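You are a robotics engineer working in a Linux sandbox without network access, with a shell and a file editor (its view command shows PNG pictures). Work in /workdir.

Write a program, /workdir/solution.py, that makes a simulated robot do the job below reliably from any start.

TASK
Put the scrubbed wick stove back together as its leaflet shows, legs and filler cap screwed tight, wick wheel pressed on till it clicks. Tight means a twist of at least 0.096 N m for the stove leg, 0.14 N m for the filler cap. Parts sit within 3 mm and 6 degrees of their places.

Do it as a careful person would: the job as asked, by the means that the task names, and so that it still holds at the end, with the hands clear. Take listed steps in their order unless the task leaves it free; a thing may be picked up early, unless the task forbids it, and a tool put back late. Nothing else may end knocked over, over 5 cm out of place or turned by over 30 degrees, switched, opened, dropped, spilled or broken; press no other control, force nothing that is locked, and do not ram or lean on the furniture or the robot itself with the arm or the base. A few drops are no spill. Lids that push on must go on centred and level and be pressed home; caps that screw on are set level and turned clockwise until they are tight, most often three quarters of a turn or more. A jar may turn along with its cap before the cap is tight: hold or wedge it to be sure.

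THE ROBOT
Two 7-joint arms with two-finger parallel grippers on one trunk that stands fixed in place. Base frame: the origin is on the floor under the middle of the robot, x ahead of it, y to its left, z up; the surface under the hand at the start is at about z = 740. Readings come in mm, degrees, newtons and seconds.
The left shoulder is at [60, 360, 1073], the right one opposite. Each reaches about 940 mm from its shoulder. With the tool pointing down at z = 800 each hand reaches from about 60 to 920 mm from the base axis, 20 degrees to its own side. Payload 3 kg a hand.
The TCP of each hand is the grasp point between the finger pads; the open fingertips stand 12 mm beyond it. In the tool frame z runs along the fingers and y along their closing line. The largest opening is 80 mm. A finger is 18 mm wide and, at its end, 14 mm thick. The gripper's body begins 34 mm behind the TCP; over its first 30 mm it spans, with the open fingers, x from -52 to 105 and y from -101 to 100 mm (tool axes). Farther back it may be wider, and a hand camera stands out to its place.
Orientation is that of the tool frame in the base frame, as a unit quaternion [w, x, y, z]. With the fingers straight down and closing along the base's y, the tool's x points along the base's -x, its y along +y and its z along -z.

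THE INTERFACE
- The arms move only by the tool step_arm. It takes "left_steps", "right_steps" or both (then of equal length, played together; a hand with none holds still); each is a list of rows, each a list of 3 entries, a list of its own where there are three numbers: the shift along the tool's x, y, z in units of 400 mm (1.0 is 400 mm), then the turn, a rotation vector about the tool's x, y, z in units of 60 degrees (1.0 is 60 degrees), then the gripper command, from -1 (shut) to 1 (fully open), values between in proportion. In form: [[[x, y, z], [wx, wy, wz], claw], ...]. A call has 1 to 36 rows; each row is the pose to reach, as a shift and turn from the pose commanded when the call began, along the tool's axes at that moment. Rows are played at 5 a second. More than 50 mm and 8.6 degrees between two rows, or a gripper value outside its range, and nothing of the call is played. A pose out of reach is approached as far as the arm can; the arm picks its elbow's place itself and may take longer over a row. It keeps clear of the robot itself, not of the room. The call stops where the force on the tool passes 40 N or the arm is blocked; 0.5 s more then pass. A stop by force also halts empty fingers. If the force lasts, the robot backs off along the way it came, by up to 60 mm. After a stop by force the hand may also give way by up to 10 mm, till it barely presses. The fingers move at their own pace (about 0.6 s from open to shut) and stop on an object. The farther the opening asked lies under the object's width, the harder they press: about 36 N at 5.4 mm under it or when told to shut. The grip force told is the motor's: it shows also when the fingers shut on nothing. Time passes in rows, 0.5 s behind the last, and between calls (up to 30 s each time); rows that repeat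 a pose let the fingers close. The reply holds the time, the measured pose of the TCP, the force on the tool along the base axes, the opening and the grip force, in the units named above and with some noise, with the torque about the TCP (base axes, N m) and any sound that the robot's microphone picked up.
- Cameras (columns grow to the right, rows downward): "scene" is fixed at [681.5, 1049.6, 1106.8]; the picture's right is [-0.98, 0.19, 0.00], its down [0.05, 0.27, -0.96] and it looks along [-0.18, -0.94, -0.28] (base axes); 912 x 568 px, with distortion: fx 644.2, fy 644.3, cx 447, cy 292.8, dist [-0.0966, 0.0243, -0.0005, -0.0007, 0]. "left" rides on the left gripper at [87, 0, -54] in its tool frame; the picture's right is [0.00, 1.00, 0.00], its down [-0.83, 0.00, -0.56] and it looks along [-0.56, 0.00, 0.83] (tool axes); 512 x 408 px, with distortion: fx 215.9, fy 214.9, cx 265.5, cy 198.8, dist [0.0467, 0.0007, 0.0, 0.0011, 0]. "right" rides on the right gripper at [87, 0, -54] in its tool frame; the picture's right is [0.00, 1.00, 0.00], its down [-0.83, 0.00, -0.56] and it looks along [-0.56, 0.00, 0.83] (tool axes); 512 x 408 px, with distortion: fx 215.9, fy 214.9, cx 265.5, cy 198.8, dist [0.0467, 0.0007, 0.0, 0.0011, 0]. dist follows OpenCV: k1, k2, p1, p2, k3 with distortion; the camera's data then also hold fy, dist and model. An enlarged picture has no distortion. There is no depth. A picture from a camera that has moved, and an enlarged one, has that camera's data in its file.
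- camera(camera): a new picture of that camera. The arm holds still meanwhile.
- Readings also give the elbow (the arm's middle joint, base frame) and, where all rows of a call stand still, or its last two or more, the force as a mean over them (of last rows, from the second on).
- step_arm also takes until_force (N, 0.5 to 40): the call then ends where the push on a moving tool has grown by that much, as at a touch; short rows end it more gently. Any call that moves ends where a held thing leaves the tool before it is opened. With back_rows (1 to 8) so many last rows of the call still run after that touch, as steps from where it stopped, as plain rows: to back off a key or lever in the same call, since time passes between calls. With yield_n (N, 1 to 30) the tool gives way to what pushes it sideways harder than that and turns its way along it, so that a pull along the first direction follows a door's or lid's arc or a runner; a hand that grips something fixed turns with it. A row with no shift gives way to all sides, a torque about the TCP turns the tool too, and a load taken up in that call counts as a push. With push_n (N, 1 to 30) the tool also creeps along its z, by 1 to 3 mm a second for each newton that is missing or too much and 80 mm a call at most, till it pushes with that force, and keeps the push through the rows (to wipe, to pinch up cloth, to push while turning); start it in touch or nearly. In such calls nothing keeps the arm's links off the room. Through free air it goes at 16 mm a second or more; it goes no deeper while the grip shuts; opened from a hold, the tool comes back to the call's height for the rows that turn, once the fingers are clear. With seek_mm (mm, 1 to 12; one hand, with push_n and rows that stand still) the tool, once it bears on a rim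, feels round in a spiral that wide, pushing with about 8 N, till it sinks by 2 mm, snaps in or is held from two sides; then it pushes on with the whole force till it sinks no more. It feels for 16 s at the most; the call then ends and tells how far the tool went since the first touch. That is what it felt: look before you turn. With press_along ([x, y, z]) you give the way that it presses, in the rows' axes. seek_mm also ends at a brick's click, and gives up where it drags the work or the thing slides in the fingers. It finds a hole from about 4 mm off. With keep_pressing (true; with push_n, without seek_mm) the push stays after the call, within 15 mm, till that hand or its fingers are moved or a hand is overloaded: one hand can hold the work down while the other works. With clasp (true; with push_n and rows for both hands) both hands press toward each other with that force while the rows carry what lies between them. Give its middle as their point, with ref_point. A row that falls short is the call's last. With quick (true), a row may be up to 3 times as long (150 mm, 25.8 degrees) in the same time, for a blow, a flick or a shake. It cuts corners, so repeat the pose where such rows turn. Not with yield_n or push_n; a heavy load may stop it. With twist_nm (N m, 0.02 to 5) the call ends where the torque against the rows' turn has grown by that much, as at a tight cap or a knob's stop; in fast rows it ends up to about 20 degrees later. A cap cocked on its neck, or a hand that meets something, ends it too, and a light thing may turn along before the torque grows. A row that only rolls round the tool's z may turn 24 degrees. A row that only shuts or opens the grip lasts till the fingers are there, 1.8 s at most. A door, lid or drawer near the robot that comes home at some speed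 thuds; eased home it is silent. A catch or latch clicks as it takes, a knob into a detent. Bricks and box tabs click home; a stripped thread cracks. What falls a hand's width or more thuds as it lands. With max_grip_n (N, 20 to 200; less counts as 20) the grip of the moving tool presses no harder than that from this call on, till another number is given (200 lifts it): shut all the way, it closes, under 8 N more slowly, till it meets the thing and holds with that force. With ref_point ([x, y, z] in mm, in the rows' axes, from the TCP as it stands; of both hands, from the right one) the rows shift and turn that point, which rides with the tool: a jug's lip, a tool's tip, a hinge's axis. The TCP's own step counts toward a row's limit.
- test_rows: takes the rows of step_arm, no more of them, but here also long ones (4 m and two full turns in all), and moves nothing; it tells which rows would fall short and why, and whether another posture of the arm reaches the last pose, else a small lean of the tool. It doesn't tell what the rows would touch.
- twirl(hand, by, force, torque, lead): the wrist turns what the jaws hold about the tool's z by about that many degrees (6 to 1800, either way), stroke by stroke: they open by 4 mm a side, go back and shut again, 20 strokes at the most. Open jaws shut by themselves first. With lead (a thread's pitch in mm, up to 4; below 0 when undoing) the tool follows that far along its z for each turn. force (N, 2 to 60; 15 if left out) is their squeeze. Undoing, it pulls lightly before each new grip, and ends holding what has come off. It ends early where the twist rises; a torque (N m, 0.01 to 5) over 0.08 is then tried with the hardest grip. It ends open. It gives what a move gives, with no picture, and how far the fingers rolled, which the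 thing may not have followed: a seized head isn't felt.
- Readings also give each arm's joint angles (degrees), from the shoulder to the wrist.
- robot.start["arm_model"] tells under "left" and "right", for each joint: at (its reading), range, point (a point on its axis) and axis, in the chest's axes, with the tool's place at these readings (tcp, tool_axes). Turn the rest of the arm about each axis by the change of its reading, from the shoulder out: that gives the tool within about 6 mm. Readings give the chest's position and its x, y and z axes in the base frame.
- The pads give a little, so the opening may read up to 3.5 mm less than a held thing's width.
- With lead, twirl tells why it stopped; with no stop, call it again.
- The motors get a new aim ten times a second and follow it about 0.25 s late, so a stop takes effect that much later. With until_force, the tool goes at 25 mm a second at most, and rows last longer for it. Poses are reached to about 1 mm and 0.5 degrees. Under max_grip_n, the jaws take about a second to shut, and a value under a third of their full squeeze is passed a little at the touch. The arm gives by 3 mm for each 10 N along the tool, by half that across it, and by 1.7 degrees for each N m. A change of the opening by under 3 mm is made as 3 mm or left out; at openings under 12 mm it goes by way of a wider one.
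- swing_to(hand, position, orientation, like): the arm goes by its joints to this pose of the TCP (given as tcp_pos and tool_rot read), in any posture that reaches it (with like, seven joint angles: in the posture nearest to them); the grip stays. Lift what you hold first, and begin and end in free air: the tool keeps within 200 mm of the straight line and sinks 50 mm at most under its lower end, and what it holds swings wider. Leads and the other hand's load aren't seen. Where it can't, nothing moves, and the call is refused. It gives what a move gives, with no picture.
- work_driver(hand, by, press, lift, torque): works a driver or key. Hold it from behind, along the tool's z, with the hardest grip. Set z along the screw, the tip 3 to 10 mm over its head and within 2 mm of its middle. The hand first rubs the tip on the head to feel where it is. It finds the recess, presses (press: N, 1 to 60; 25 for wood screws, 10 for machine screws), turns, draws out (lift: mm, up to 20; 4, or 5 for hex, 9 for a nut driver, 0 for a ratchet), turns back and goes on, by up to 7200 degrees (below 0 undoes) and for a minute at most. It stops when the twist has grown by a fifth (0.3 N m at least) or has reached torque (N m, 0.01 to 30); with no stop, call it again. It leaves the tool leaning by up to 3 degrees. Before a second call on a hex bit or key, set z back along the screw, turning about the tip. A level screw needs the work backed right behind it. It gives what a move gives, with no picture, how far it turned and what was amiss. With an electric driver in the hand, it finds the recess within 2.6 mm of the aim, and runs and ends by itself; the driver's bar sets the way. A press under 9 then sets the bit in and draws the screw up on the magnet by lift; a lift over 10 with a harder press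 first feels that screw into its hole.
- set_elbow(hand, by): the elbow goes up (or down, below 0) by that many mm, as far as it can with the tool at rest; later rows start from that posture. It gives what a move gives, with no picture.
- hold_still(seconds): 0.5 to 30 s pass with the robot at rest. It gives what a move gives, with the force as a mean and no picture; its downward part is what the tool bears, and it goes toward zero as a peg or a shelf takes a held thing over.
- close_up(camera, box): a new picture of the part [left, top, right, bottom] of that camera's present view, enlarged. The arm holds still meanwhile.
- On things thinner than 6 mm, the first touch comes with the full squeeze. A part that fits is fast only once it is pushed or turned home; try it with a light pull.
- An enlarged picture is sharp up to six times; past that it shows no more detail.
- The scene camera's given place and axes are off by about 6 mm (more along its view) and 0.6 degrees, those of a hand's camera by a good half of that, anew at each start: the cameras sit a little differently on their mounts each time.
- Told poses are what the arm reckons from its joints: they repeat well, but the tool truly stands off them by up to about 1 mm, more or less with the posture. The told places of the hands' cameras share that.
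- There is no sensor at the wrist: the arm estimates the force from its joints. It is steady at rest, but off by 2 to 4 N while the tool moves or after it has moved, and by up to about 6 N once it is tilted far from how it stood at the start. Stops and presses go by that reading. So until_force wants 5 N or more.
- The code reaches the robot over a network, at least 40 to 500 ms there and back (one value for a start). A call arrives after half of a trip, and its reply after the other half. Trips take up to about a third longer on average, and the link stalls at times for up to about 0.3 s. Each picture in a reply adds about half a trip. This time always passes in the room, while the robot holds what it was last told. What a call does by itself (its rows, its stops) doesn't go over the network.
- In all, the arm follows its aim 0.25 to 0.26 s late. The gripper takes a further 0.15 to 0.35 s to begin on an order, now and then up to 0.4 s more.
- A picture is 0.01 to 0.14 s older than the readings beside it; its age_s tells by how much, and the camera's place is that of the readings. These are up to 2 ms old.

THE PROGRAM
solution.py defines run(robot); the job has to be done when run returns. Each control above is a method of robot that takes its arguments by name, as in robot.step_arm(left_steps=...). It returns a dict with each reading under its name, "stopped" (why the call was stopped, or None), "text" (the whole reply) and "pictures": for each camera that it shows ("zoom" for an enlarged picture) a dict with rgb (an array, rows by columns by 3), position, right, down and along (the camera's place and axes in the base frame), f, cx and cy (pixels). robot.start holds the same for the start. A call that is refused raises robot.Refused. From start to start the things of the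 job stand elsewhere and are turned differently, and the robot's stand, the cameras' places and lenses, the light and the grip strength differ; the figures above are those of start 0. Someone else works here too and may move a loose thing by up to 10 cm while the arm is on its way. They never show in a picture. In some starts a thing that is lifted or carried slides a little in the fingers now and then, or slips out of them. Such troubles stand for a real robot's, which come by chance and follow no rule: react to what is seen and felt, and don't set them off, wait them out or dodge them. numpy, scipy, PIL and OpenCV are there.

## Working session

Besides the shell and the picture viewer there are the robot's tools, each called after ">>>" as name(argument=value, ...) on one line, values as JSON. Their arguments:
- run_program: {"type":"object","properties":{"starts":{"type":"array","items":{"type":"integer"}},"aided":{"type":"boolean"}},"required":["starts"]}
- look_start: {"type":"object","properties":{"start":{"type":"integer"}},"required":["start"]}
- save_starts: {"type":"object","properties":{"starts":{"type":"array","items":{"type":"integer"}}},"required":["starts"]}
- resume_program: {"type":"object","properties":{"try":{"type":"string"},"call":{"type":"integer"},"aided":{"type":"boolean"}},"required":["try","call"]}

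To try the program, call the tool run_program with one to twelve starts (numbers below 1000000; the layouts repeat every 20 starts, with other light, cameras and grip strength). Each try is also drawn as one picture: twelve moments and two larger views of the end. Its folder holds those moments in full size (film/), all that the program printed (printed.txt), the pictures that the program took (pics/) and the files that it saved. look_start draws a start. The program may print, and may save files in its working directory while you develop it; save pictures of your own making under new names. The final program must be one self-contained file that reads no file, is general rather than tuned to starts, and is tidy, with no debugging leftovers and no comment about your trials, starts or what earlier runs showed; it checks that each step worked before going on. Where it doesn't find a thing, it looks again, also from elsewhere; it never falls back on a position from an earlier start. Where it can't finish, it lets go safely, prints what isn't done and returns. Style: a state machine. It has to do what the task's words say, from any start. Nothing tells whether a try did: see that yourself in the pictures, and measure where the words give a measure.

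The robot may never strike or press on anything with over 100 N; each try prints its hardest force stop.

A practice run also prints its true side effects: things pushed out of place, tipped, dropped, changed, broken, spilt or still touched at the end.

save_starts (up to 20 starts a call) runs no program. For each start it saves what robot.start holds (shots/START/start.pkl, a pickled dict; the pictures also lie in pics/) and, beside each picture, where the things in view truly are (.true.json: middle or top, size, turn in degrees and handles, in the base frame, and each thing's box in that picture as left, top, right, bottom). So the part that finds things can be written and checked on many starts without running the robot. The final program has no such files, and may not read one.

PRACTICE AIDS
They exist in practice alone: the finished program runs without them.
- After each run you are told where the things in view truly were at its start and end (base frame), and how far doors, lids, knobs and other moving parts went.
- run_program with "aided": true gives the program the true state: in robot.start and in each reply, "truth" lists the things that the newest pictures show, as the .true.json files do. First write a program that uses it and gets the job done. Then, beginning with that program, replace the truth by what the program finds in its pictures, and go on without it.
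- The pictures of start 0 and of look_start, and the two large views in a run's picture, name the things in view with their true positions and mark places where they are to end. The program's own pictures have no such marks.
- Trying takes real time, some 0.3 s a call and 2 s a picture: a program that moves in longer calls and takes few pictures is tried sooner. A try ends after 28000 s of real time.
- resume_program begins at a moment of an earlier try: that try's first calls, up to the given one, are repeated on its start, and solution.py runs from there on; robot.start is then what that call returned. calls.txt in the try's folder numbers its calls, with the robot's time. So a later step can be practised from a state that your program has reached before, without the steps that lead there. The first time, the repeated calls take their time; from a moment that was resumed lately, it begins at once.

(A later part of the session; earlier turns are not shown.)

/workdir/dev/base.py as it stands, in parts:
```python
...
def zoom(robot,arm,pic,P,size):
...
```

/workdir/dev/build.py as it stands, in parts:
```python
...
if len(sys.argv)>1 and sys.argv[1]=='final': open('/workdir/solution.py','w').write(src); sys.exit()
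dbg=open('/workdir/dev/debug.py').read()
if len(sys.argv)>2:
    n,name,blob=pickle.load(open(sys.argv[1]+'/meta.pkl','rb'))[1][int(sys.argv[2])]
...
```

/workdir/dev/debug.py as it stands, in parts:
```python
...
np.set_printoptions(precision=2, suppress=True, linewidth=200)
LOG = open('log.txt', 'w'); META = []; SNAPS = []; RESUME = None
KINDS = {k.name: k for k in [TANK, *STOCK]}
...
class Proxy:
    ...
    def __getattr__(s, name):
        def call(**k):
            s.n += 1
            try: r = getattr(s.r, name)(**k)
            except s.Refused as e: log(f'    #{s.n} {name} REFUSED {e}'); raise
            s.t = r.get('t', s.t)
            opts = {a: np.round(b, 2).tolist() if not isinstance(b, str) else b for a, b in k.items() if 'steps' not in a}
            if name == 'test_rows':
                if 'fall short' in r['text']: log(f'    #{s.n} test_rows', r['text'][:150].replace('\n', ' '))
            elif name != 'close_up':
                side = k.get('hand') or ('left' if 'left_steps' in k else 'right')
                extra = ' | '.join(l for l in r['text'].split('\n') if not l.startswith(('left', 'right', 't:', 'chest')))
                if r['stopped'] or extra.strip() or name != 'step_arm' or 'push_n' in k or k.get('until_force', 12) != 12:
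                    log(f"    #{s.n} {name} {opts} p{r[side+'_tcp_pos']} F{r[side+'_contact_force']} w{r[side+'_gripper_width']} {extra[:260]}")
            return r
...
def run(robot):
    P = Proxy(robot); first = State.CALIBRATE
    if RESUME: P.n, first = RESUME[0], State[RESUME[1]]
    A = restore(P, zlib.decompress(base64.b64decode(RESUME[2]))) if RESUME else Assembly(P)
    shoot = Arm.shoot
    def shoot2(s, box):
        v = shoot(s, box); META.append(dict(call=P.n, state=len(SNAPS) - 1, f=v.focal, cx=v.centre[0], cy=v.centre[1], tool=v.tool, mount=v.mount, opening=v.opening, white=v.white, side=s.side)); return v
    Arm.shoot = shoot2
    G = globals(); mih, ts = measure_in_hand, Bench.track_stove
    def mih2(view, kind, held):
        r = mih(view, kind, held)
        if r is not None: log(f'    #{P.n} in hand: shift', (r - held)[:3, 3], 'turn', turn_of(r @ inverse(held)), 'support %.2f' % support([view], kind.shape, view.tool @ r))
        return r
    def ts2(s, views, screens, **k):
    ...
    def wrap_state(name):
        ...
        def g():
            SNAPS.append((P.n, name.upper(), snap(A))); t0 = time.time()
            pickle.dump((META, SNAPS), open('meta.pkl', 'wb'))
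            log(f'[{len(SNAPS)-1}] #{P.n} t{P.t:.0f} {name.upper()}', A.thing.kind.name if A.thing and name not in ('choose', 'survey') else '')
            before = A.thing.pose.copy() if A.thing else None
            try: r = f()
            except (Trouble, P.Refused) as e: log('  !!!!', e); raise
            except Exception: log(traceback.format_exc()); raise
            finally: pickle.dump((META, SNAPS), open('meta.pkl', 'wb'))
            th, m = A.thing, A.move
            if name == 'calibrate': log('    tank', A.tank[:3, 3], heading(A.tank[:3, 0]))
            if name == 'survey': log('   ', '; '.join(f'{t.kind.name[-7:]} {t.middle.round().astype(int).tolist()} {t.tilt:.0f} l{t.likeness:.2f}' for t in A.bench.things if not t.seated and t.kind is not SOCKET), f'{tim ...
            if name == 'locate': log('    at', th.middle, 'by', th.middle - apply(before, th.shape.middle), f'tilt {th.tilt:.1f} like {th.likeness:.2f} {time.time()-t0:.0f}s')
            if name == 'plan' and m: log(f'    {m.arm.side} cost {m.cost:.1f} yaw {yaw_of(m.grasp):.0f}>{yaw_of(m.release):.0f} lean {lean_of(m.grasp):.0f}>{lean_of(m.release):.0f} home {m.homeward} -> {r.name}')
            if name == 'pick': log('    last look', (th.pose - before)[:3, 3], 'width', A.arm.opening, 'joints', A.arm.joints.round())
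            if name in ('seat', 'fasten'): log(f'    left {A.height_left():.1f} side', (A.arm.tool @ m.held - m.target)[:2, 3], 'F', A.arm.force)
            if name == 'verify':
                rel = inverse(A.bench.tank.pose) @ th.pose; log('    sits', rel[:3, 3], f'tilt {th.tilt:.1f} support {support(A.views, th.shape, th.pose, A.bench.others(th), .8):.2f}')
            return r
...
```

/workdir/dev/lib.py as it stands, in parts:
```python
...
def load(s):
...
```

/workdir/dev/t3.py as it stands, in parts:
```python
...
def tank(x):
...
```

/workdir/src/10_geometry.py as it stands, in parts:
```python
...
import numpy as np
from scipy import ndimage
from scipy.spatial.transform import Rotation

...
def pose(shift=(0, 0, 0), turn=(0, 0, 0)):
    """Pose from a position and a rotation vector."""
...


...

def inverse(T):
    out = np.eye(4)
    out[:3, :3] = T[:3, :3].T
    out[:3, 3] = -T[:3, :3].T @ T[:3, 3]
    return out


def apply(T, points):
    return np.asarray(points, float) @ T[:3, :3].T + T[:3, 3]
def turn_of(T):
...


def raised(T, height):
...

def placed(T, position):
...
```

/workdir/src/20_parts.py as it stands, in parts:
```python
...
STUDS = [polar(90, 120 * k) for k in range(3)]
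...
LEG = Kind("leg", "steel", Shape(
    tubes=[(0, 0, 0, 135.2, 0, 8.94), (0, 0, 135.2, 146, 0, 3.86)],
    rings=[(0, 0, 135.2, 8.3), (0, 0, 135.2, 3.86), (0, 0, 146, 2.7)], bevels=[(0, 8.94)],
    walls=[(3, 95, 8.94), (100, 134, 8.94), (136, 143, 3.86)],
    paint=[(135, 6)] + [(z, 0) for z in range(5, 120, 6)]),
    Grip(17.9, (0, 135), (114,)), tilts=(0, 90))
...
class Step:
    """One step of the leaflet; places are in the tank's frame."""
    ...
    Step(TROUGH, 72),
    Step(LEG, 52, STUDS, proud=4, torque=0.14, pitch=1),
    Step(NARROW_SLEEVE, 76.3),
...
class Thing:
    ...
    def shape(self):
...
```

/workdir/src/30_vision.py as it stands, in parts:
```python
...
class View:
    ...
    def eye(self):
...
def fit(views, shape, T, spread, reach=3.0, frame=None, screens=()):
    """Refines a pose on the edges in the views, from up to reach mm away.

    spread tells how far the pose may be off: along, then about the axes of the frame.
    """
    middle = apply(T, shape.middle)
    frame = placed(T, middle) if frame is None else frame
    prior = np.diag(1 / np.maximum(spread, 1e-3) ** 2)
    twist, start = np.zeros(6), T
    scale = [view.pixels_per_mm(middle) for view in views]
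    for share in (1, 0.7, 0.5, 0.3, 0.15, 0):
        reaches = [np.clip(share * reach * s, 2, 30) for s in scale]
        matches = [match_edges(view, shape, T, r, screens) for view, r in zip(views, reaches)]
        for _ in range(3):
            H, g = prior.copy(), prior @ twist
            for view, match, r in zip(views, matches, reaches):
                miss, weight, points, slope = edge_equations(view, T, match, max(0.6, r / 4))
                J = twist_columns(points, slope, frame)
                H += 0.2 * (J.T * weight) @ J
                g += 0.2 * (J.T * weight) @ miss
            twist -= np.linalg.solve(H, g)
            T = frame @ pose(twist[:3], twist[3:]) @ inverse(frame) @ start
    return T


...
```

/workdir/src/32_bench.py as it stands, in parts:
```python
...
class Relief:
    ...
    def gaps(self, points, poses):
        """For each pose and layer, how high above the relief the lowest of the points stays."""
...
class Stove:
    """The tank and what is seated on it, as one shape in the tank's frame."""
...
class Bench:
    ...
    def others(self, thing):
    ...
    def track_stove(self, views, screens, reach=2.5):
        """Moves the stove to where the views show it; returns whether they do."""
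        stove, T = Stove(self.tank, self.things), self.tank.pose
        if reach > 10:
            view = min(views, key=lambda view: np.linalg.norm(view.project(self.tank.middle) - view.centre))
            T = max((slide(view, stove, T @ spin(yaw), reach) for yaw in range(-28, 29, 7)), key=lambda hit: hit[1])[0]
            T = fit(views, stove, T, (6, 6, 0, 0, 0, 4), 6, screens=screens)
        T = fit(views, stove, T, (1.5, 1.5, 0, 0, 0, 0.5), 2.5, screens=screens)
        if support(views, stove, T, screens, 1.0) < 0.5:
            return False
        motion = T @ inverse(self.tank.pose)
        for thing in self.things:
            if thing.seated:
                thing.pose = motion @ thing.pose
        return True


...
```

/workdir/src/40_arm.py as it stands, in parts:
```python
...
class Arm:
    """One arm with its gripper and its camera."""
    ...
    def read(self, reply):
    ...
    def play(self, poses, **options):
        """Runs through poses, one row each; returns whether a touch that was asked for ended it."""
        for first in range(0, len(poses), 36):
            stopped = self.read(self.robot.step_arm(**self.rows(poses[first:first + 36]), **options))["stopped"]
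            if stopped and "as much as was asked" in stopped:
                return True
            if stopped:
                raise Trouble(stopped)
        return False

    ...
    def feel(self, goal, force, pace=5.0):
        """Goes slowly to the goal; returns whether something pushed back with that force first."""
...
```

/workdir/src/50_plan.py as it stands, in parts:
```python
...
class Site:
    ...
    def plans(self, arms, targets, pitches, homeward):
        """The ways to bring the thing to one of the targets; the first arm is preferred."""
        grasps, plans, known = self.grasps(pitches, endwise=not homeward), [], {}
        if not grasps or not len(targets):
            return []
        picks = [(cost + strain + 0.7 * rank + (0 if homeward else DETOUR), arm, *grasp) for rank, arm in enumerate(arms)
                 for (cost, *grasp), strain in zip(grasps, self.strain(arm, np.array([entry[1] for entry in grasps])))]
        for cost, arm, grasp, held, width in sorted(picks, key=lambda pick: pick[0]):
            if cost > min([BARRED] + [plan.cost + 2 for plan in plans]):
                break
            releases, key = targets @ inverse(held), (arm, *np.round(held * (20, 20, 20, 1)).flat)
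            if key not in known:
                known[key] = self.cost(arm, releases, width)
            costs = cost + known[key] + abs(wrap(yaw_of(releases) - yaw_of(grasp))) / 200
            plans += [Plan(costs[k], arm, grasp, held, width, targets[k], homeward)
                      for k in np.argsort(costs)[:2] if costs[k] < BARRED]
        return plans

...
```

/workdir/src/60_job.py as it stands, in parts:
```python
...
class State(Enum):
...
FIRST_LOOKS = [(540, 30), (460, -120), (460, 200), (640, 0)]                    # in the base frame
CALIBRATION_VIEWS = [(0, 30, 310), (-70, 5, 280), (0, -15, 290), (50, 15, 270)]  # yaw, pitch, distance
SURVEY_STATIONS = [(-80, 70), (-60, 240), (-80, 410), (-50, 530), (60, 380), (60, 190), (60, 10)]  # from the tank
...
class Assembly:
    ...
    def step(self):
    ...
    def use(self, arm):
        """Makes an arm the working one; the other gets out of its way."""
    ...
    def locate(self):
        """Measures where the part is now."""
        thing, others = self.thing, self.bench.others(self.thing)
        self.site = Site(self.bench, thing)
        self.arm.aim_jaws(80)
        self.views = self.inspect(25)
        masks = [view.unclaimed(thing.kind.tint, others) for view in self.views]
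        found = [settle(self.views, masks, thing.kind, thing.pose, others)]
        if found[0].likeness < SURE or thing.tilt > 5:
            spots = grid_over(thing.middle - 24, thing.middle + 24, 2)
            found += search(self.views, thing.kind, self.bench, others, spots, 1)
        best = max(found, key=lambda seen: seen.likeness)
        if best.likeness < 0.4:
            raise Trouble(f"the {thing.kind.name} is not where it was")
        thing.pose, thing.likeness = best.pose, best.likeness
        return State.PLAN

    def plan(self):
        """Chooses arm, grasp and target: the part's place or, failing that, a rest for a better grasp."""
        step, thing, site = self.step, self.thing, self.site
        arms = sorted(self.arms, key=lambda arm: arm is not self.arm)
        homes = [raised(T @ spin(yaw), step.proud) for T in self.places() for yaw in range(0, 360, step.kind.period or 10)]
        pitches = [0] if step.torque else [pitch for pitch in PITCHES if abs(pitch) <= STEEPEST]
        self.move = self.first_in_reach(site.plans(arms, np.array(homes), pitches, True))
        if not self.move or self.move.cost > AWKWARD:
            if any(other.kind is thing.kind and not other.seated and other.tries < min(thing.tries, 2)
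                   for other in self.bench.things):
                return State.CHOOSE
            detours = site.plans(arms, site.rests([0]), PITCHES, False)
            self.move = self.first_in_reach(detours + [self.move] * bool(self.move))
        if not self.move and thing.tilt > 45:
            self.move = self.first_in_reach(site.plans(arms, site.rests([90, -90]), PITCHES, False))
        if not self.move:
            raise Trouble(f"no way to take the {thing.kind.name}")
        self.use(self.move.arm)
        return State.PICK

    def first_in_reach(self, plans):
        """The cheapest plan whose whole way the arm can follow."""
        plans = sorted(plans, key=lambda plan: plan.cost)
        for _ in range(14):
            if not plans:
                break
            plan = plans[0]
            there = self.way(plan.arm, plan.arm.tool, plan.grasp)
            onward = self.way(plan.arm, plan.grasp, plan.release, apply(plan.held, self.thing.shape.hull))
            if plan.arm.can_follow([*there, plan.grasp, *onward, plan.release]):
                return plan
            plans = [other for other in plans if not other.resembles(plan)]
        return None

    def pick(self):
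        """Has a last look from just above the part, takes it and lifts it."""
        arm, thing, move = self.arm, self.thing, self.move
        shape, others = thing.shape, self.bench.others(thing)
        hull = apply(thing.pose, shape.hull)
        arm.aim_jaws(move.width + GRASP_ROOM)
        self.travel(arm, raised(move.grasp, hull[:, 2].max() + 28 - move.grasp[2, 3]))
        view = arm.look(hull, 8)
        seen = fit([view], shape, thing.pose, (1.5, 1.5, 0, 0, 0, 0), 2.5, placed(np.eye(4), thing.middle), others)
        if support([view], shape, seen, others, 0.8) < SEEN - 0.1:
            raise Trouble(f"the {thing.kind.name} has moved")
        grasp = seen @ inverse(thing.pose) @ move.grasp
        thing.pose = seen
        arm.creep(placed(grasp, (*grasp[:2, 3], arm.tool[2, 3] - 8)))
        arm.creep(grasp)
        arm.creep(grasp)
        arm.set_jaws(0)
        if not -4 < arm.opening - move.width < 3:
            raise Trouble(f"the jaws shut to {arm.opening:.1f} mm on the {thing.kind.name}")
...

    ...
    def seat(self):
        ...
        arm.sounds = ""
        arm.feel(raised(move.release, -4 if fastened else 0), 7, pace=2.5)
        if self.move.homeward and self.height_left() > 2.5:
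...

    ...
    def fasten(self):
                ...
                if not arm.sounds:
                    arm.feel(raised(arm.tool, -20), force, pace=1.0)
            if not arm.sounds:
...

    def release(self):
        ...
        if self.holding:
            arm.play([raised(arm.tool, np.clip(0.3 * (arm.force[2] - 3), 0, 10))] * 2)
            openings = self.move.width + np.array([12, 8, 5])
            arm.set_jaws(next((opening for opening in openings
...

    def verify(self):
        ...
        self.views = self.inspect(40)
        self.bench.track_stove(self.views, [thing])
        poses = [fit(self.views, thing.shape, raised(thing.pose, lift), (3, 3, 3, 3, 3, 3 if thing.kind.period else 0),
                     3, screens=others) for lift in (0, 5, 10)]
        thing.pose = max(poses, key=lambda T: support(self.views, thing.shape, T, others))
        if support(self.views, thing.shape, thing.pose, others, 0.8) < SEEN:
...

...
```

```bash
cd /workdir; tail -1 runs/016_start*/log.txt; ls -la --time-style=full-iso runs/016_start0/ runs/016_start4 | cut -c30-; ls runs/016_start0/pics | grep -c png; grep -v "^\[.*CHOOSE\|^\[.*RELEASE\|test_rows" runs/016_start0/log.txt | cut -c1-200 | sed -n 182,290p
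```

```text
4096 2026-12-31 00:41:15.402910194 +0000 .
4096 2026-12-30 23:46:25.890771448 +0000 ..
6769 1970-01-01 00:00:00.000000000 +0000 calls.txt
4096 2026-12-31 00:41:15.350910192 +0000 film
3826 1970-01-01 00:00:00.000000000 +0000 film.png
9712 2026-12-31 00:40:23.621806058 +0000 log.txt
3507 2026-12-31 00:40:23.621806058 +0000 meta.pkl
0480 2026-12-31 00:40:19.827658544 +0000 pics
 899 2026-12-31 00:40:19.982099774 +0000 printed.txt
7750 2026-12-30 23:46:25.895762647 +0000 solution.py



4096 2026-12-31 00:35:57.914896803 +0000 .
4096 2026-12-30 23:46:25.890771448 +0000 ..
4048 1970-01-01 00:00:00.000000000 +0000 calls.txt
4096 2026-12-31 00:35:57.866896801 +0000 film
7087 1970-01-01 00:00:00.000000000 +0000 film.png
9312 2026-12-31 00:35:10.698894812 +0000 log.txt
2994 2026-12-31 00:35:10.698894812 +0000 meta.pkl
0480 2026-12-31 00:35:02.104128880 +0000 pics
 777 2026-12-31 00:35:07.006894656 +0000 printed.txt
7750 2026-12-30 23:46:25.492105028 +0000 solution.py
241
    #411 in hand: shift [-0.15  0.95 -0.11] turn [-0.3   0.46  0.  ] support 0.85
    stove False [0. 0.] yaw -0.51 support 0.35
[79] #411 t937 SEAT wick holder
    #413 step_arm {'until_force': 12} p[555.5, 81.4, 868.7] F[-2.0, 1.2, 1.6] w10.9 stopped in row 4 (left hand): the force on the tool changed by as much as was asked; the commanded pose now lies on 
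  !!!! the left hand met something
[80] #413 t940 RECOVER wick holder
[81] #413 t940 CARRY wick holder
    #416 in hand: shift [-0.79  0.14 -0.27] turn [-0.07 -0.32  0.  ] support 0.79
[82] #416 t951 SEAT wick holder
    #419 in hand: shift [-0.1   0.31  0.01] turn [ 0.26  0.41 -0.  ] support 0.85
    #421 step_arm {'until_force': 7} p[598.1, 306.7, 779.0] F[-1.3, 0.3, -1.8] w10.9 
    left -0.2 side [-0.41  0.57] F [-1.3  0.3 -1.8]
[84] #424 t961 LOCATE wick holder
    at [598.47 307.16 769.51] by [-1.53  1.16 -1.31] tilt 0.0 like 0.80 6s
[85] #428 t967 PLAN wick holder
    left cost 3.1 yaw -60>-61 lean 0>0 home True -> PICK
[86] #429 t967 PICK wick holder
    #437 step_arm {'until_force': 18} p[598.2, 307.7, 806.3] F[-0.6, -0.2, -1.2] w10.9 
    last look [ 0.23  0.62 -0.  ] width 10.9 joints [  0.  26.   5. 129.  -4.  26. -51.]
[87] #437 t987 CARRY wick holder
    #440 in hand: shift [0.72 0.92 0.44] turn [-1.22 -0.42  0.  ] support 0.84
    stove False [0. 0.] yaw -0.51 support 0.20
[88] #440 t994 SEAT wick holder
    #442 step_arm {'until_force': 12} p[556.2, 80.9, 868.2] F[-0.6, 0.3, 1.7] w11.2 stopped in row 4 (left hand): the force on the tool changed by as much as was asked; the commanded pose now lies on 
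  !!!! the left hand met something
[89] #442 t997 RECOVER wick holder
[90] #442 t997 CARRY wick holder
    #445 in hand: shift [-8.89  0.45  2.14] turn [ -0.84 -15.43   0.07] support 0.75
[91] #445 t1007 SEAT wick holder
    #448 in hand: shift [ 0.03  0.02 -0.04] turn [0.14 0.14 0.  ] support 0.76
    #450 step_arm {'until_force': 7} p[601.3, 304.6, 789.6] F[-0.4, 0.2, -0.4] w11.2 stopped in row 3 (left hand): the force on the tool changed by as much as was asked; the commanded pose now lies on
    left 3.6 side [ 1.33 -0.49] F [-0.4  0.2 -0.4]
[93] #453 t1018 LOCATE wick holder
    at [607.79 288.18 755.36] by [  7.79 -17.82 -15.47] tilt 89.7 like 0.83 7s
[94] #457 t1024 PLAN wick holder
[96] #457 t1024 LOCATE wick holder
    at [509.78 492.47 759.57] by [-0.01 -0.11 -0.02] tilt 0.0 like 0.83 9s
[97] #462 t1032 PLAN wick holder
    left cost 5.2 yaw 32>-11 lean 15>9 home True -> PICK
[98] #463 t1032 PICK wick holder
    #471 step_arm {'until_force': 18} p[509.1, 493.2, 798.6] F[-0.9, -0.5, -1.7] w10.9 
    last look [-0.99  0.31 -0.  ] width 10.9 joints [-14.  22.  -3. 132.   8.  40.   9.]
[99] #471 t1053 CARRY wick holder
    #474 in hand: shift [-0.08  0.92  0.05] turn [-0.1  -0.17  0.  ] support 0.91
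    stove False [0. 0.] yaw -0.51 support 0.32
[100] #474 t1062 SEAT wick holder
    #476 step_arm {'until_force': 12} p[555.9, 81.3, 872.6] F[-1.4, -0.9, -0.9] w10.9 stopped in row 4 (left hand): the force on the tool changed by as much as was asked; the commanded pose now lies o
  !!!! the left hand met something
[101] #476 t1065 RECOVER wick holder
[102] #476 t1065 CARRY wick holder
    #479 in hand: shift [-3.75  0.11 -1.03] turn [-0.03 -5.01  0.  ] support 0.77
[103] #479 t1080 SEAT wick holder
    #482 in hand: shift [-0.03  0.17 -0.01] turn [-0.26 -0.11 -0.  ] support 0.76
    #484 step_arm {'until_force': 7} p[651.4, -213.0, 784.6] F[-1.4, 1.4, -0.4] w10.9 
    left -0.5 side [ 0.67 -0.01] F [-1.4  1.4 -0.4]
[105] #487 t1090 LOCATE wick holder
    at [ 653.42 -213.51  768.78] by [ 3.42  0.49 -2.04] tilt 0.0 like 0.84 9s
[106] #491 t1098 PLAN wick holder
[108] #506 t1108 LOCATE wick holder
  !!!! the wick holder is not where it was
[109] #510 t1115 RECOVER wick holder
    #512 step_arm {'until_force': 25} p[670.6, -436.0, 1010.6] F[1.2, 0.4, -0.1] w79.9 
[110] #512 t1121 SURVEY 
    stove False [0. 0.] yaw -0.51 support 0.33
    stove False [0. 0.] yaw -0.51 support 0.33
    stove False [0. 0.] yaw -0.51 support 0.32
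    stove False [0. 0.] yaw -0.51 support 0.32
    p plate [725, 421, 755] 0 l0.80; jacket [756, 5, 799] 0 l0.76; t stand [736, -363, 764] 0 l0.87;  trough [525, -154, 760] 0 l0.81;  sleeve [760, 154, 788] 0 l0.69;  sleeve [644, 228, 786] 0 l0.60;
[112] #571 t1264 LOCATE wick holder
    at [608.67 288.4  755.16] by [ 1.4   0.22 -1.42] tilt 87.8 like 0.66 10s
[113] #575 t1272 PLAN wick holder
[115] #576 t1280 LOCATE wick holder
    at [ 652.91 -213.29  769.13] by [-1.11 -0.29 -0.98] tilt 0.0 like 0.71 8s
[116] #580 t1289 PLAN wick holder
    right cost 2.4 yaw 22>19 lean 0>0 home True -> PICK
[117] #581 t1289 PICK wick holder
    #589 step_arm {'until_force': 18} p[654.1, -213.8, 805.8] F[0.2, 0.0, -0.9] w10.9 
    last look [ 0.83 -0.67  0.  ] width 10.9 joints [ 38.  37. -24. 112.  25.  36. -24.]
[118] #589 t1310 CARRY wick holder
    #592 in hand: shift [-0.49  0.05 -0.15] turn [-0.8   0.03  0.  ] support 0.82
    stove False [0. 0.] yaw -0.51 support 0.31
[119] #592 t1319 SEAT wick holder
    #595 in hand: shift [ 0.13 -0.54 -0.09] turn [0.57 0.65 0.  ] support 0.89
    stove False [0. 0.] yaw -0.51 support 0.31
    #597 step_arm {'until_force': 7} p[495.7, 64.3, 849.0] F[1.2, 0.8, 0.8] w10.9 
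    #598 step_arm {'push_n': 8, 'seek_mm': 4, 'press_along': [0.01, -0.0, 1.0]} p[495.1, 65.6, 832.5] F[1.2, -1.5, 8.3] w10.9 the right tool went since the first touch: [-1.0, 0.9, 0.0]
    left -12.7 side [-1.01  0.92] F [ 1.2 -1.5  8.3]
[121] #601 t1349 VERIFY wick holder
    stove False [0. 0.] yaw -0.51 support 0.30
  !!!! the wick holder does not show in its place
[122] #605 t1357 RECOVER wick holder
    #607 step_arm {'until_force': 25} p[496.9, 66.8, 999.7] F[0.1, 0.3, -0.2] w30.0 
[123] #607 t1363 SURVEY 
    stove False [0. 0.] yaw -0.51 support 0.32
    stove False [0. 0.] yaw -0.51 support 0.32
    stove False [0. 0.] yaw -0.51 support 0.31
    stove False [0. 0.] yaw -0.51 support 0.31
    p plate [725, 421, 756] 0 l0.88; jacket [756, 6, 799] 0 l0.78; t stand [736, -363, 765] 0 l0.88;  trough [525, -154, 762] 0 l0.85;  sleeve [760, 154, 786] 0 l0.68;  sleeve [644, 227, 784] 0 l0.63;
[125] #666 t1507 LOCATE wick holder
    at [607.42 287.85 754.38] by [ 0.03  0.08 -0.64] tilt 90.6 like 0.75 10s
[126] #670 t1516 PLAN wick holder
[128] #670 t1516 LOCATE wick holder
    at [495.4   65.64 820.13] by [ 1.12 -0.32 -1.1 ] tilt 0.0 like 0.75 8s
[129] #674 t1523 PLAN wick holder
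    left cost 3.1 yaw -130>-131 lean 0>0 home True -> PICK
[130] #675 t1523 PICK wick holder
    #683 step_arm {'until_force': 18} p[494.5, 65.0, 861.6] F[-1.5, 0.9, -1.1] w10.6 
    last look [-0.56 -1.06  0.  ] width 10.6 joints [ 19.  17.  14. 133.  -7.  31. -91.]
[131] #683 t1541 CARRY wick holdertail: option used in invalid context -- 1
```

View /workdir/runs/016_start0/film.png

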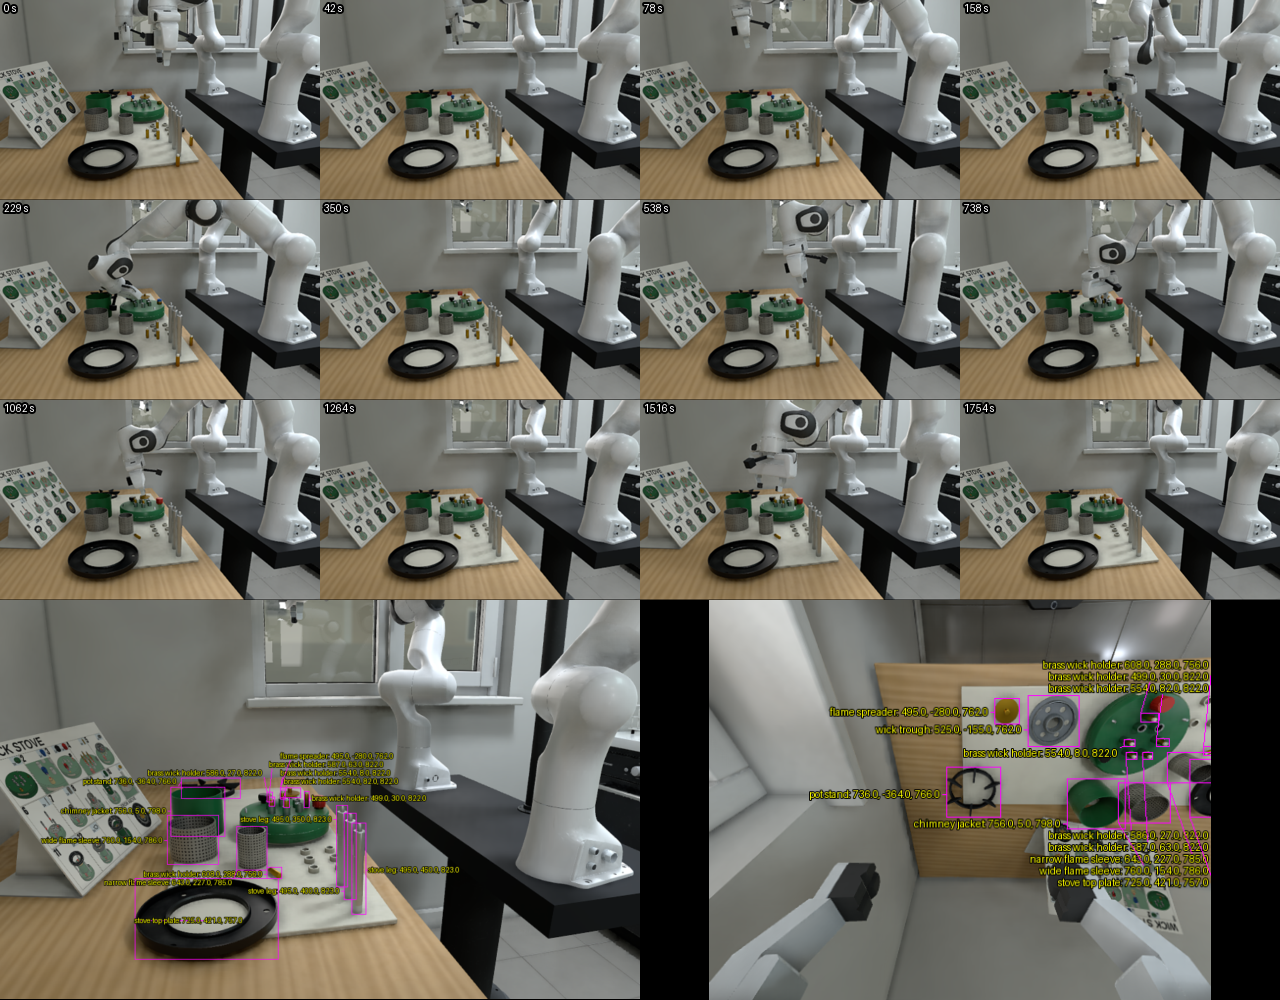

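```bash
cd /workdir; cat > /tmp/a.py <<'E'
exec(open('/workdir/dev/lib.py').read())
import os
META,SN=pickle.load(open('runs/016_start0/meta.pkl','rb'))
for i in (3,20,35,51,59,65,66,72,120):
    d=pickle.loads(SN[i][2]); R=d['things'][0][1][:3,:3]; print(i,abs(R@R.T-np.eye(3)).max())
fs=sorted(glob.glob('runs/016_start0/pics/*zoom.png'),key=lambda f:int(os.path.basename(f).split('_')[0]))
t=np.array([os.path.getmtime(f) for f in fs]); print(len(fs),len(META))
print([(m['call'],int(x)) for m,x in zip(META,t-t[0])][:70])
E
python /tmp/a.py; tail -n1 runs/016_start0/log.txt; nproc
```

```text
3 4.440892098500626e-16
20 1.5014656185030617e-12
35 9.38332078703752e-10
51 1.46607731597026e-05
59 0.0018342604735355206
65 0.04687387044976887
66 0.2574117094562749
72 0.2574117094562749
120 0.2574117094562749
238 238
[(3, 0), (6, 0), (9, 0), (12, 0), (15, 0), (19, 0), (22, 0), (25, 0), (28, 0), (30, 0), (32, 0), (34, 0), (36, 0), (38, 0), (40, 0), (42, 0), (45, 0), (47, 0), (49, 0), (51, 0), (53, 0), (55, 0), (57, 0), (60, 0), (62, 0), (66, 0), (74, 0), (77, 0), (84, 0), (86, 0), (89, 0), (91, 0), (101, 0), (109, 0), (112, 0), (122, 0), (124, 0), (127, 0), (129, 0), (133, 0), (137, 0), (139, 0), (141, 0), (143, 0), (145, 0), (147, 0), (149, 0), (152, 0), (154, 0), (156, 0), (158, 0), (160, 0), (162, 0), (164, 0), (167, 0), (169, 0), (173, 0), (181, 0), (184, 0), (190, 0), (192, 0), (195, 0), (197, 0), (205, 0), (213, 0), (216, 0), (223, 0), (225, 0), (227, 0), (229, 0)]
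END 1754.2 3237
2
```

```bash
cd /workdir; grep -v "^\[.*CHOOSE\|^\[.*RELEASE\|until_force': 18" runs/016_start4/log.txt | cut -c1-210 | head -135
```

```text
[0] #0 t0 CALIBRATE 
    tank [604.95 -54.94 749.9 ] -0.194961923197783
[1] #28 t40 SURVEY 
    p plate [754, 302, 757] 0 l0.90; jacket [776, -200, 797] 0 l0.79; t stand [799, -407, 765] 0 l0.91;  trough [575, -256, 762] 0 l0.89;  sleeve [794, 75, 785] 0 l0.76;  sleeve [769, -94, 784] 0 l0.68; preader
[3] #58 t114 LOCATE fuel strainer
    at [ 480.02 -335.49  750.66] by [-0.3  -0.15  0.77] tilt 0.0 like 0.80 7s
[4] #62 t123 PLAN fuel strainer
    right cost 3.6 yaw 40>40 lean 0>0 home True -> PICK
[5] #63 t123 PICK fuel strainer
    last look [-0.28  1.21  0.  ] width 20.8 joints [  5.  16.  -1. 151.   3.  13. -39.]
[6] #71 t144 CARRY fuel strainer
    #74 in hand: shift [-0.13  0.53 -0.08] turn [-0.11 -0.52  0.  ] support 0.89
    stove True [0.24 0.6 ] yaw -0.09 support 0.88
[7] #74 t153 SEAT fuel strainer
    #77 in hand: shift [ 0.14 -0.04 -0.08] turn [0.35 0.05 0.  ] support 0.98
    stove True [0.12 0.04] yaw -0.05 support 0.89
    #79 step_arm {'until_force': 7} p[523.1, -54.9, 830.4] F[0.1, 0.0, 1.3] w20.8 
    left 0.6 side [ 0.05 -0.21] F [0.1 0.  1.3]
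[9] #82 t164 VERIFY fuel strainer
    stove True [ 0.21 -0.33] yaw -0.10 support 1.00
    sits [-82.95  -0.4   54.62] tilt 0.3 support 0.98
[11] #87 t179 LOCATE wick wheel
    at [477.96 290.62 751.47] by [ 0.66 -0.49  0.26] tilt 20.1 like 0.71 8s
[12] #91 t187 PLAN wick wheel
    #92 test_rows right hand would fall short: row 10, 11, 12, 13, 14, 15, 16, 17, 18 (row 10: the arm would meet the other arm; short by 51.0 mm and 0.0 degrees; anoth
    left cost 7.7 yaw -8>160 lean 5>15 home True -> PICK
[13] #93 t187 PICK wick wheel
    last look [ 1.61 -0.07  0.  ] width 25.2 joints [  9.  17.   0. 154.  -2.   4.   3.]
[14] #101 t211 CARRY wick wheel
    #104 in hand: shift [ 0.15 -0.87 -0.06] turn [0.96 0.06 0.  ] support 0.94
    stove True [-1.27  0.94] yaw -0.09 support 0.57
[15] #104 t223 SEAT wick wheel
    #107 in hand: shift [ 0.29 -0.19 -0.18] turn [ 0.12  0.31 -0.  ] support 0.96
    stove False [0. 0.] yaw -0.09 support 0.85
    #109 step_arm {'until_force': 7} p[645.1, -126.8, 837.7] F[1.8, 1.4, 0.4] w25.2 stopped in row 5 (left hand): the force on the tool changed by as much as was asked; the commanded pose now lies on the row's 
    #110 step_arm {'push_n': 8, 'seek_mm': 4, 'press_along': [-0.25, -0.02, 0.97]} p[644.3, -125.1, 828.4] F[1.2, 0.3, 1.4] w25.0 the left tool went since the first touch: [-1.0, 1.0, 0.3] | stopped in row 3 (l
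    left -1.1 side [0.08 1.29] F [1.2 0.3 1.4]
[16] #110 t234 FASTEN wick wheel
    #111 step_arm {'until_force': 30} p[644.8, -125.7, 824.4] F[-4.6, 4.7, 25.7] w25.2 heard: snap
    left -5.1 side [0.82 0.52] F [-4.6  4.7 25.7]
[18] #114 t244 VERIFY wick wheel
    stove True [0.14 0.3 ] yaw -0.02 support 0.84
    sits [ 42.64 -73.22  57.22] tilt 0.3 support 0.95
[20] #119 t255 LOCATE filler cap
    at [ 521.91 -431.7   761.31] by [ 0.03  0.93 -1.01] tilt 0.0 like 0.83 8s
[21] #123 t264 PLAN filler cap
    right cost 5.0 yaw 50>50 lean 0>0 home True -> PICK
[22] #124 t264 PICK filler cap
    last look [-0.32  0.21  0.  ] width 31.1 joints [-21.  20.  10. 142. -13.  18. -50.]
[23] #132 t285 CARRY filler cap
    #135 in hand: shift [-0.14  0.56 -0.33] turn [ 0.33  0.46 -0.  ] support 0.96
    stove True [ 0.58 -1.16] yaw 0.02 support 0.99
[24] #135 t293 SEAT filler cap
    #138 in hand: shift [-0.    0.17 -0.03] turn [ 0.02  0.03 -0.  ] support 0.95
    stove True [0.39 0.21] yaw -0.05 support 1.00
    #140 step_arm {'until_force': 7} p[522.0, -55.0, 830.0] F[-0.8, 0.2, 1.2] w31.1 stopped in row 10 (right hand): the force on the tool changed by as much as was asked; the commanded pose now lies on the row'
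    left 0.4 side [-0.86 -0.09] F [-0.8  0.2  1.2]
[25] #140 t300 FASTEN filler cap
    #141 twirl {'hand': 'right', 'by': 1440, 'force': 15, 'torque': 0.2, 'lead': 2} p[521.8, -55.4, 826.9] F[-0.3, -0.3, 1.0] w48.7 fingers rolled: 719.0 | strokes: 7 | stopped: the twist at the wrist rose to t
    left -2.7 side [-1.23 -1.05] F [-0.3 -0.3  1. ]
[27] #142 t364 VERIFY filler cap
    stove True [-0.66 -0.9 ] yaw -0.12 support 0.94
    sits [-83.04  -0.75  57.43] tilt 1.5 support 0.95
[29] #147 t376 LOCATE wick holder
    at [474.83  95.37 759.56] by [0.27 0.27 0.94] tilt 0.0 like 0.85 10s
[30] #151 t386 PLAN wick holder
    left cost 2.7 yaw -11>-10 lean 0>0 home True -> PICK
[31] #152 t386 PICK wick holder
    last look [ 1.43 -1.1   0.  ] width 10.9 joints [ 18.  23.  12. 137. -12.  21.  30.]
[32] #160 t409 CARRY wick holder
    #163 in hand: shift [-0.58 -0.89 -0.01] turn [ 1.   -0.78  0.  ] support 0.79
    stove True [ 1.82 -0.75] yaw 0.06 support 0.82
[33] #163 t417 SEAT wick holder
    #166 in hand: shift [ 0.45 -0.12 -0.35] turn [ 0.32  1.83 -0.  ] support 0.76
    stove True [ 0.2  -0.13] yaw 0.08 support 0.85
    #168 step_arm {'until_force': 7} p[573.8, -37.2, 838.6] F[1.2, -0.5, 0.6] w10.9 
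    left 0.0 side [-0.13 -0.02] F [ 1.2 -0.5  0.6]
[35] #171 t429 VERIFY wick holder
    stove True [-0.46  0.68] yaw 0.15 support 0.82
    sits [-32.81  18.6   54.55] tilt 0.2 support 0.79
[36] #175 t436 PLAN wick holder
    left cost 2.4 yaw -12>-10 lean 0>0 home True -> PICK
[37] #176 t436 PICK wick holder
    last look [-1.38  0.27 -0.  ] width 10.7 joints [ 24.  33.  15. 105. -12.  43.  34.]
[38] #184 t457 CARRY wick holder
    #187 in hand: shift [ 1.01 -1.05  0.09] turn [ 1.51  0.65 -0.  ] support 0.88
    stove True [ 0.47 -0.55] yaw 0.35 support 0.81
[39] #187 t463 SEAT wick holder
    #190 in hand: shift [-0.   -0.01  0.2 ] turn [ 0.08 -0.61 -0.  ] support 0.81
    stove True [ 0.05 -0.16] yaw 0.39 support 0.79
    #192 step_arm {'until_force': 7} p[575.1, -38.3, 858.4] F[1.3, 0.7, 1.7] w10.7 stopped in row 3 (left hand): the force on the tool changed by as much as was asked; the commanded pose now lies on the row's l
    #193 step_arm {'push_n': 8, 'seek_mm': 4, 'press_along': [-0.0, -0.02, 1.0]} p[571.3, -36.4, 836.1] F[0.6, 0.9, 0.6] w10.7 the left tool went since the first touch: [-3.8, 2.1, -22.1] | stopped in row 3 (le
    left -3.6 side [-3.64  1.13] F [0.6 0.9 0.6]
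[41] #196 t483 VERIFY wick holder
    stove True [-1.27  0.76] yaw 0.29 support 0.83
    sits [-32.82  18.63  52.  ] tilt 0.8 support 0.78
[43] #200 t491 LOCATE wick holder
    at [606.56 114.64 769.27] by [-0.36  0.65 -0.76] tilt 0.0 like 0.72 9s
[44] #204 t500 PLAN wick holder
    left cost 2.4 yaw 0>0 lean 0>0 home True -> PICK
[45] #205 t500 PICK wick holder
    last look [ 2.12 -0.85  0.  ] width 10.9 joints [  9.  34.  14. 115. -15.  33.  34.]
[46] #213 t520 CARRY wick holder
    #216 in hand: shift [-0.74 -0.84 -0.13] turn [ 1.2  -0.55  0.  ] support 0.72
    stove True [ 0.88 -0.77] yaw 0.35 support 0.99
[47] #216 t526 SEAT wick holder
    #219 in hand: shift [ 0.31 -0.09 -0.14] turn [0.29 1.15 0.  ] support 0.75
    stove True [0.24 0.05] yaw 0.35 support 0.98
    #221 step_arm {'until_force': 7} p[606.7, -18.7, 839.1] F[-0.4, 2.0, 1.8] w10.9 
    left 0.6 side [0.8  0.44] F [-0.4  2.   1.8]
[49] #224 t539 VERIFY wick holder
    stove True [-0.66  0.35] yaw 0.25 support 0.81
    sits [-0.4  37.69 53.62] tilt 0.5 support 0.86
[51] #228 t547 LOCATE wick holder
    at [529.7  188.37 772.17] by [0.58 1.51 1.36] tilt 0.0 like 0.72 7s
[52] #232 t554 PLAN wick holder
    left cost 4.2 yaw -52>-50 lean 15>15 home True -> PICK
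[53] #233 t554 PICK wick holder
    last look [-0.79  0.01 -0.  ] width 10.7 joints [-13.  29.  34. 126. -33.  48.  -6.]
[54] #241 t574 CARRY wick holder
    #244 in hand: shift [-0.61 -0.49 -0.13] turn [ 0.15 -0.56  0.  ] support 0.74
    stove True [-0.8  -0.07] yaw 0.39 support 0.96
[55] #244 t582 SEAT wick holder
    #247 in hand: shift [ 0.06 -0.    0.02] turn [-0.23  0.59 -0.  ] support 0.78
    stove True [-0.23 -0.05] yaw 0.30 support 0.92
    #249 step_arm {'until_force': 7} p[572.7, -73.6, 841.0] F[-1.6, 0.6, 0.8] w10.7 
    left -0.3 side [-0.03 -0.15] F [-1.6  0.6  0.8]
[57] #252 t594 VERIFY wick holder
    stove True [-0.29  0.73] yaw 0.07 support 0.53
    sits [-32.46 -16.32  52.93] tilt 2.7 support 0.87
[59] #256 t602 LOCATE wick holder
    at [581.82 188.63 770.33] by [0.78 0.5  1.18] tilt 0.0 like 0.82 8s
[60] #260 t610 PLAN wick holder
    left cost 3.6 yaw -30>-30 lean 0>6 home True -> PICK
[61] #261 t610 PICK wick holder
```

```bash
cd /workdir; cat > dev/ed.py <<'E'
def sub(f,a,b):
    f='/workdir/'+f; s=open(f).read(); assert s.count(a)==1,(f,a,s.count(a)); open(f,'w').write(s.replace(a,b))
E
python - <<'E'
exec(open('/workdir/dev/ed.py').read())
sub('src/10_geometry.py','''def inverse(T):
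    out = np.eye(4)
    out[:3, :3] = T[:3, :3].T
    out[:3, 3] = -T[:3, :3].T @ T[:3, 3]
    return out


''','')
sub('src/10_geometry.py','''from scipy import ndimage
''','''from numpy.linalg import inv as inverse
from scipy import ndimage
''')
sub('src/30_vision.py','''            T = frame @ pose(twist[:3], twist[3:]) @ inverse(frame) @ start
    return T
''','''            T = frame @ pose(twist[:3], twist[3:]) @ inverse(frame) @ start
    return pose(T[:3, 3], turn_of(T))
''')
sub('src/32_bench.py','''        motion = T @ inverse(self.tank.pose)
        for thing in self.things:
            if thing.seated:
                thing.pose = motion @ thing.pose
        return True
''','''        for thing, part in zip([thing for thing in self.things if thing.seated], stove.parts):
            thing.pose = T @ part.pose
        return True

    def anchor(self, view, screens):
        """Corrects the place of a view by the stove, so that it measures from there."""
        T = fit([view], Stove(self.tank, self.things), self.tank.pose, (1, 1, 1, 0, 0, 0), 1.5, screens=screens)
        view.tool = self.tank.pose @ inverse(T) @ view.tool

    def grounded(self, views, thing):
        """The pose of a thing with the depth that follows from its resting on the ground, if it does."""
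        gap = self.ground.gaps(thing.shape.hull, [thing.pose])[0, 0]
        if abs(gap) > 3:
            return thing.pose
        return fit(views, thing.shape, raised(thing.pose, -gap), (2, 2, 0, 0, 0, 0), 2, pose(thing.middle), self.others(thing))
''')
sub('src/40_arm.py','''if stopped and "as much as was asked" in stopped:''','''if stopped and "force" in stopped and "until_force" in options:''')
sub('src/50_plan.py','strain + 0.7 * rank','strain + 2 * rank')
sub('src/60_job.py','''CALIBRATION_VIEWS = [(0, 30, 310), (-70, 5, 280), (0, -15, 290), (50, 15, 270)]  # yaw, pitch, distance''',
'''CALIBRATION_VIEWS = [(0, 30, 310), (-70, 5, 280), (-110, 0, 200), (0, -15, 290), (60, 0, 200), (50, 15, 270)]''')
sub('src/60_job.py','''        thing.pose, thing.likeness = best.pose, best.likeness
''','''        thing.pose, thing.likeness = best.pose, best.likeness
        thing.pose = self.bench.grounded(self.views, thing)
''')
sub('src/60_job.py','''        self.use(self.move.arm)
''','''        self.use(self.move.arm)
''')
sub('src/60_job.py','''            plan = plans[0]
''','''            plan = plans[0]
            self.use(plan.arm)
''')
sub('src/60_job.py','''        arm.feel(raised(move.release, -4 if fastened else 0), 7, pace=2.5)''','''        arm.feel(raised(move.release, -self.step.proud if fastened else 0), 7, pace=2.5)''')
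sub('src/60_job.py','''arm.feel(raised(arm.tool, -20), force, pace=1.0)''','''arm.feel(raised(arm.tool, -35), force, pace=1.0)''')
sub('src/60_job.py','''            arm.play([raised(arm.tool, np.clip(0.3 * (arm.force[2] - 3), 0, 10))] * 2)
''','')
sub('src/60_job.py','''        self.bench.track_stove(self.views, [thing])
        poses''','''        self.bench.track_stove(self.views, [thing])
        for view in self.views:
            self.bench.anchor(view, [thing])
        poses''')
sub('src/60_job.py','placed(np.eye(4), thing.middle)','pose(thing.middle)')
sub('src/20_parts.py','Step(LEG, 52, STUDS, proud=4,','Step(LEG, 52, STUDS, proud=6.5,')
# dev
sub('dev/debug.py',"LOG = open('log.txt', 'w');","SKIP = []; LIMIT = 3\nALL = open('all.txt', 'w'); T0 = time.time()\nLOG = open('log.txt', 'w');")
sub('dev/debug.py','''            if name == 'test_rows':''','''            if name not in ('test_rows', 'close_up'):
                side = k.get('hand') or ('left' if 'left_steps' in k else 'right')
                print(s.n, name, side, len(k.get(side + '_steps', [])), opts, 't', s.t, 'real %.0f' % (time.time() - T0), *[r[side + x] for x in ('_tcp_pos', '_contact_force', '_moment', '_gripper_width', '_joint angles')], r['stopped'], file=ALL, flush=True)
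            if name == 'test_rows':''')
sub('dev/debug.py',"{extra[:260]}","{extra.replace('the force on the tool changed by as much as was asked','touch').split('; the commanded')[0][:260]}")
sub('dev/debug.py',"t{P.t:.0f} {name","t{P.t:.0f} r{time.time()-T0:.0f} {name")
sub('dev/debug.py',"            try: r = f()\n","            if A.troubles > LIMIT and name != 'finish': return State.FINISH\n            try: r = f()\n")
sub('dev/debug.py',"    shoot = Arm.shoot\n","    A.todo = [s for s in A.todo if s.kind.name not in SKIP]\n    shoot = Arm.shoot\n")
sub('dev/build.py',"if len(sys.argv)>2:","import os\nif os.environ.get('SKIP'): dbg=dbg.replace('SKIP = []','SKIP = '+repr(os.environ['SKIP'].split(',')))\nif os.environ.get('LIMIT'): dbg=dbg.replace('LIMIT = 3','LIMIT = '+os.environ['LIMIT'])\nif len(sys.argv)>2:")
E
grep -n "force" src/40_arm.py | head; SKIP="fuel strainer,wick wheel,filler cap,wick holder" LIMIT=2 python dev/build.py; python -c "import solution"; timeout 500 python dev/tplan.py "[21]"
```

```text
32:        self.force = np.array(reply[self.side + "_contact_force"])
45:            if stopped and "force" in stopped and "until_force" in options:
89:    def feel(self, goal, force, pace=5.0):
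90:        """Goes slowly to the goal; returns whether something pushed back with that force first."""
91:        return self.play(self.route([goal], pace) + [goal], until_force=force)
98:    def seek(self, reach, force):
100:        self.read(self.robot.step_arm(**self.rows([self.tool] * 3), push_n=force, seek_mm=reach,
== 21 [ 456. -104.] [[-115.0, -440.0], [243.0, 440.0]]
  !! no way to take the wick holder [403.  89. 756.] 89
  wide sleeve    l0.79 [677.  35. 785.] tilt   0 l cost  9.0 yaw    0>  -0 lean  0> 0 crowd 0.0 6.5  1.8s
```

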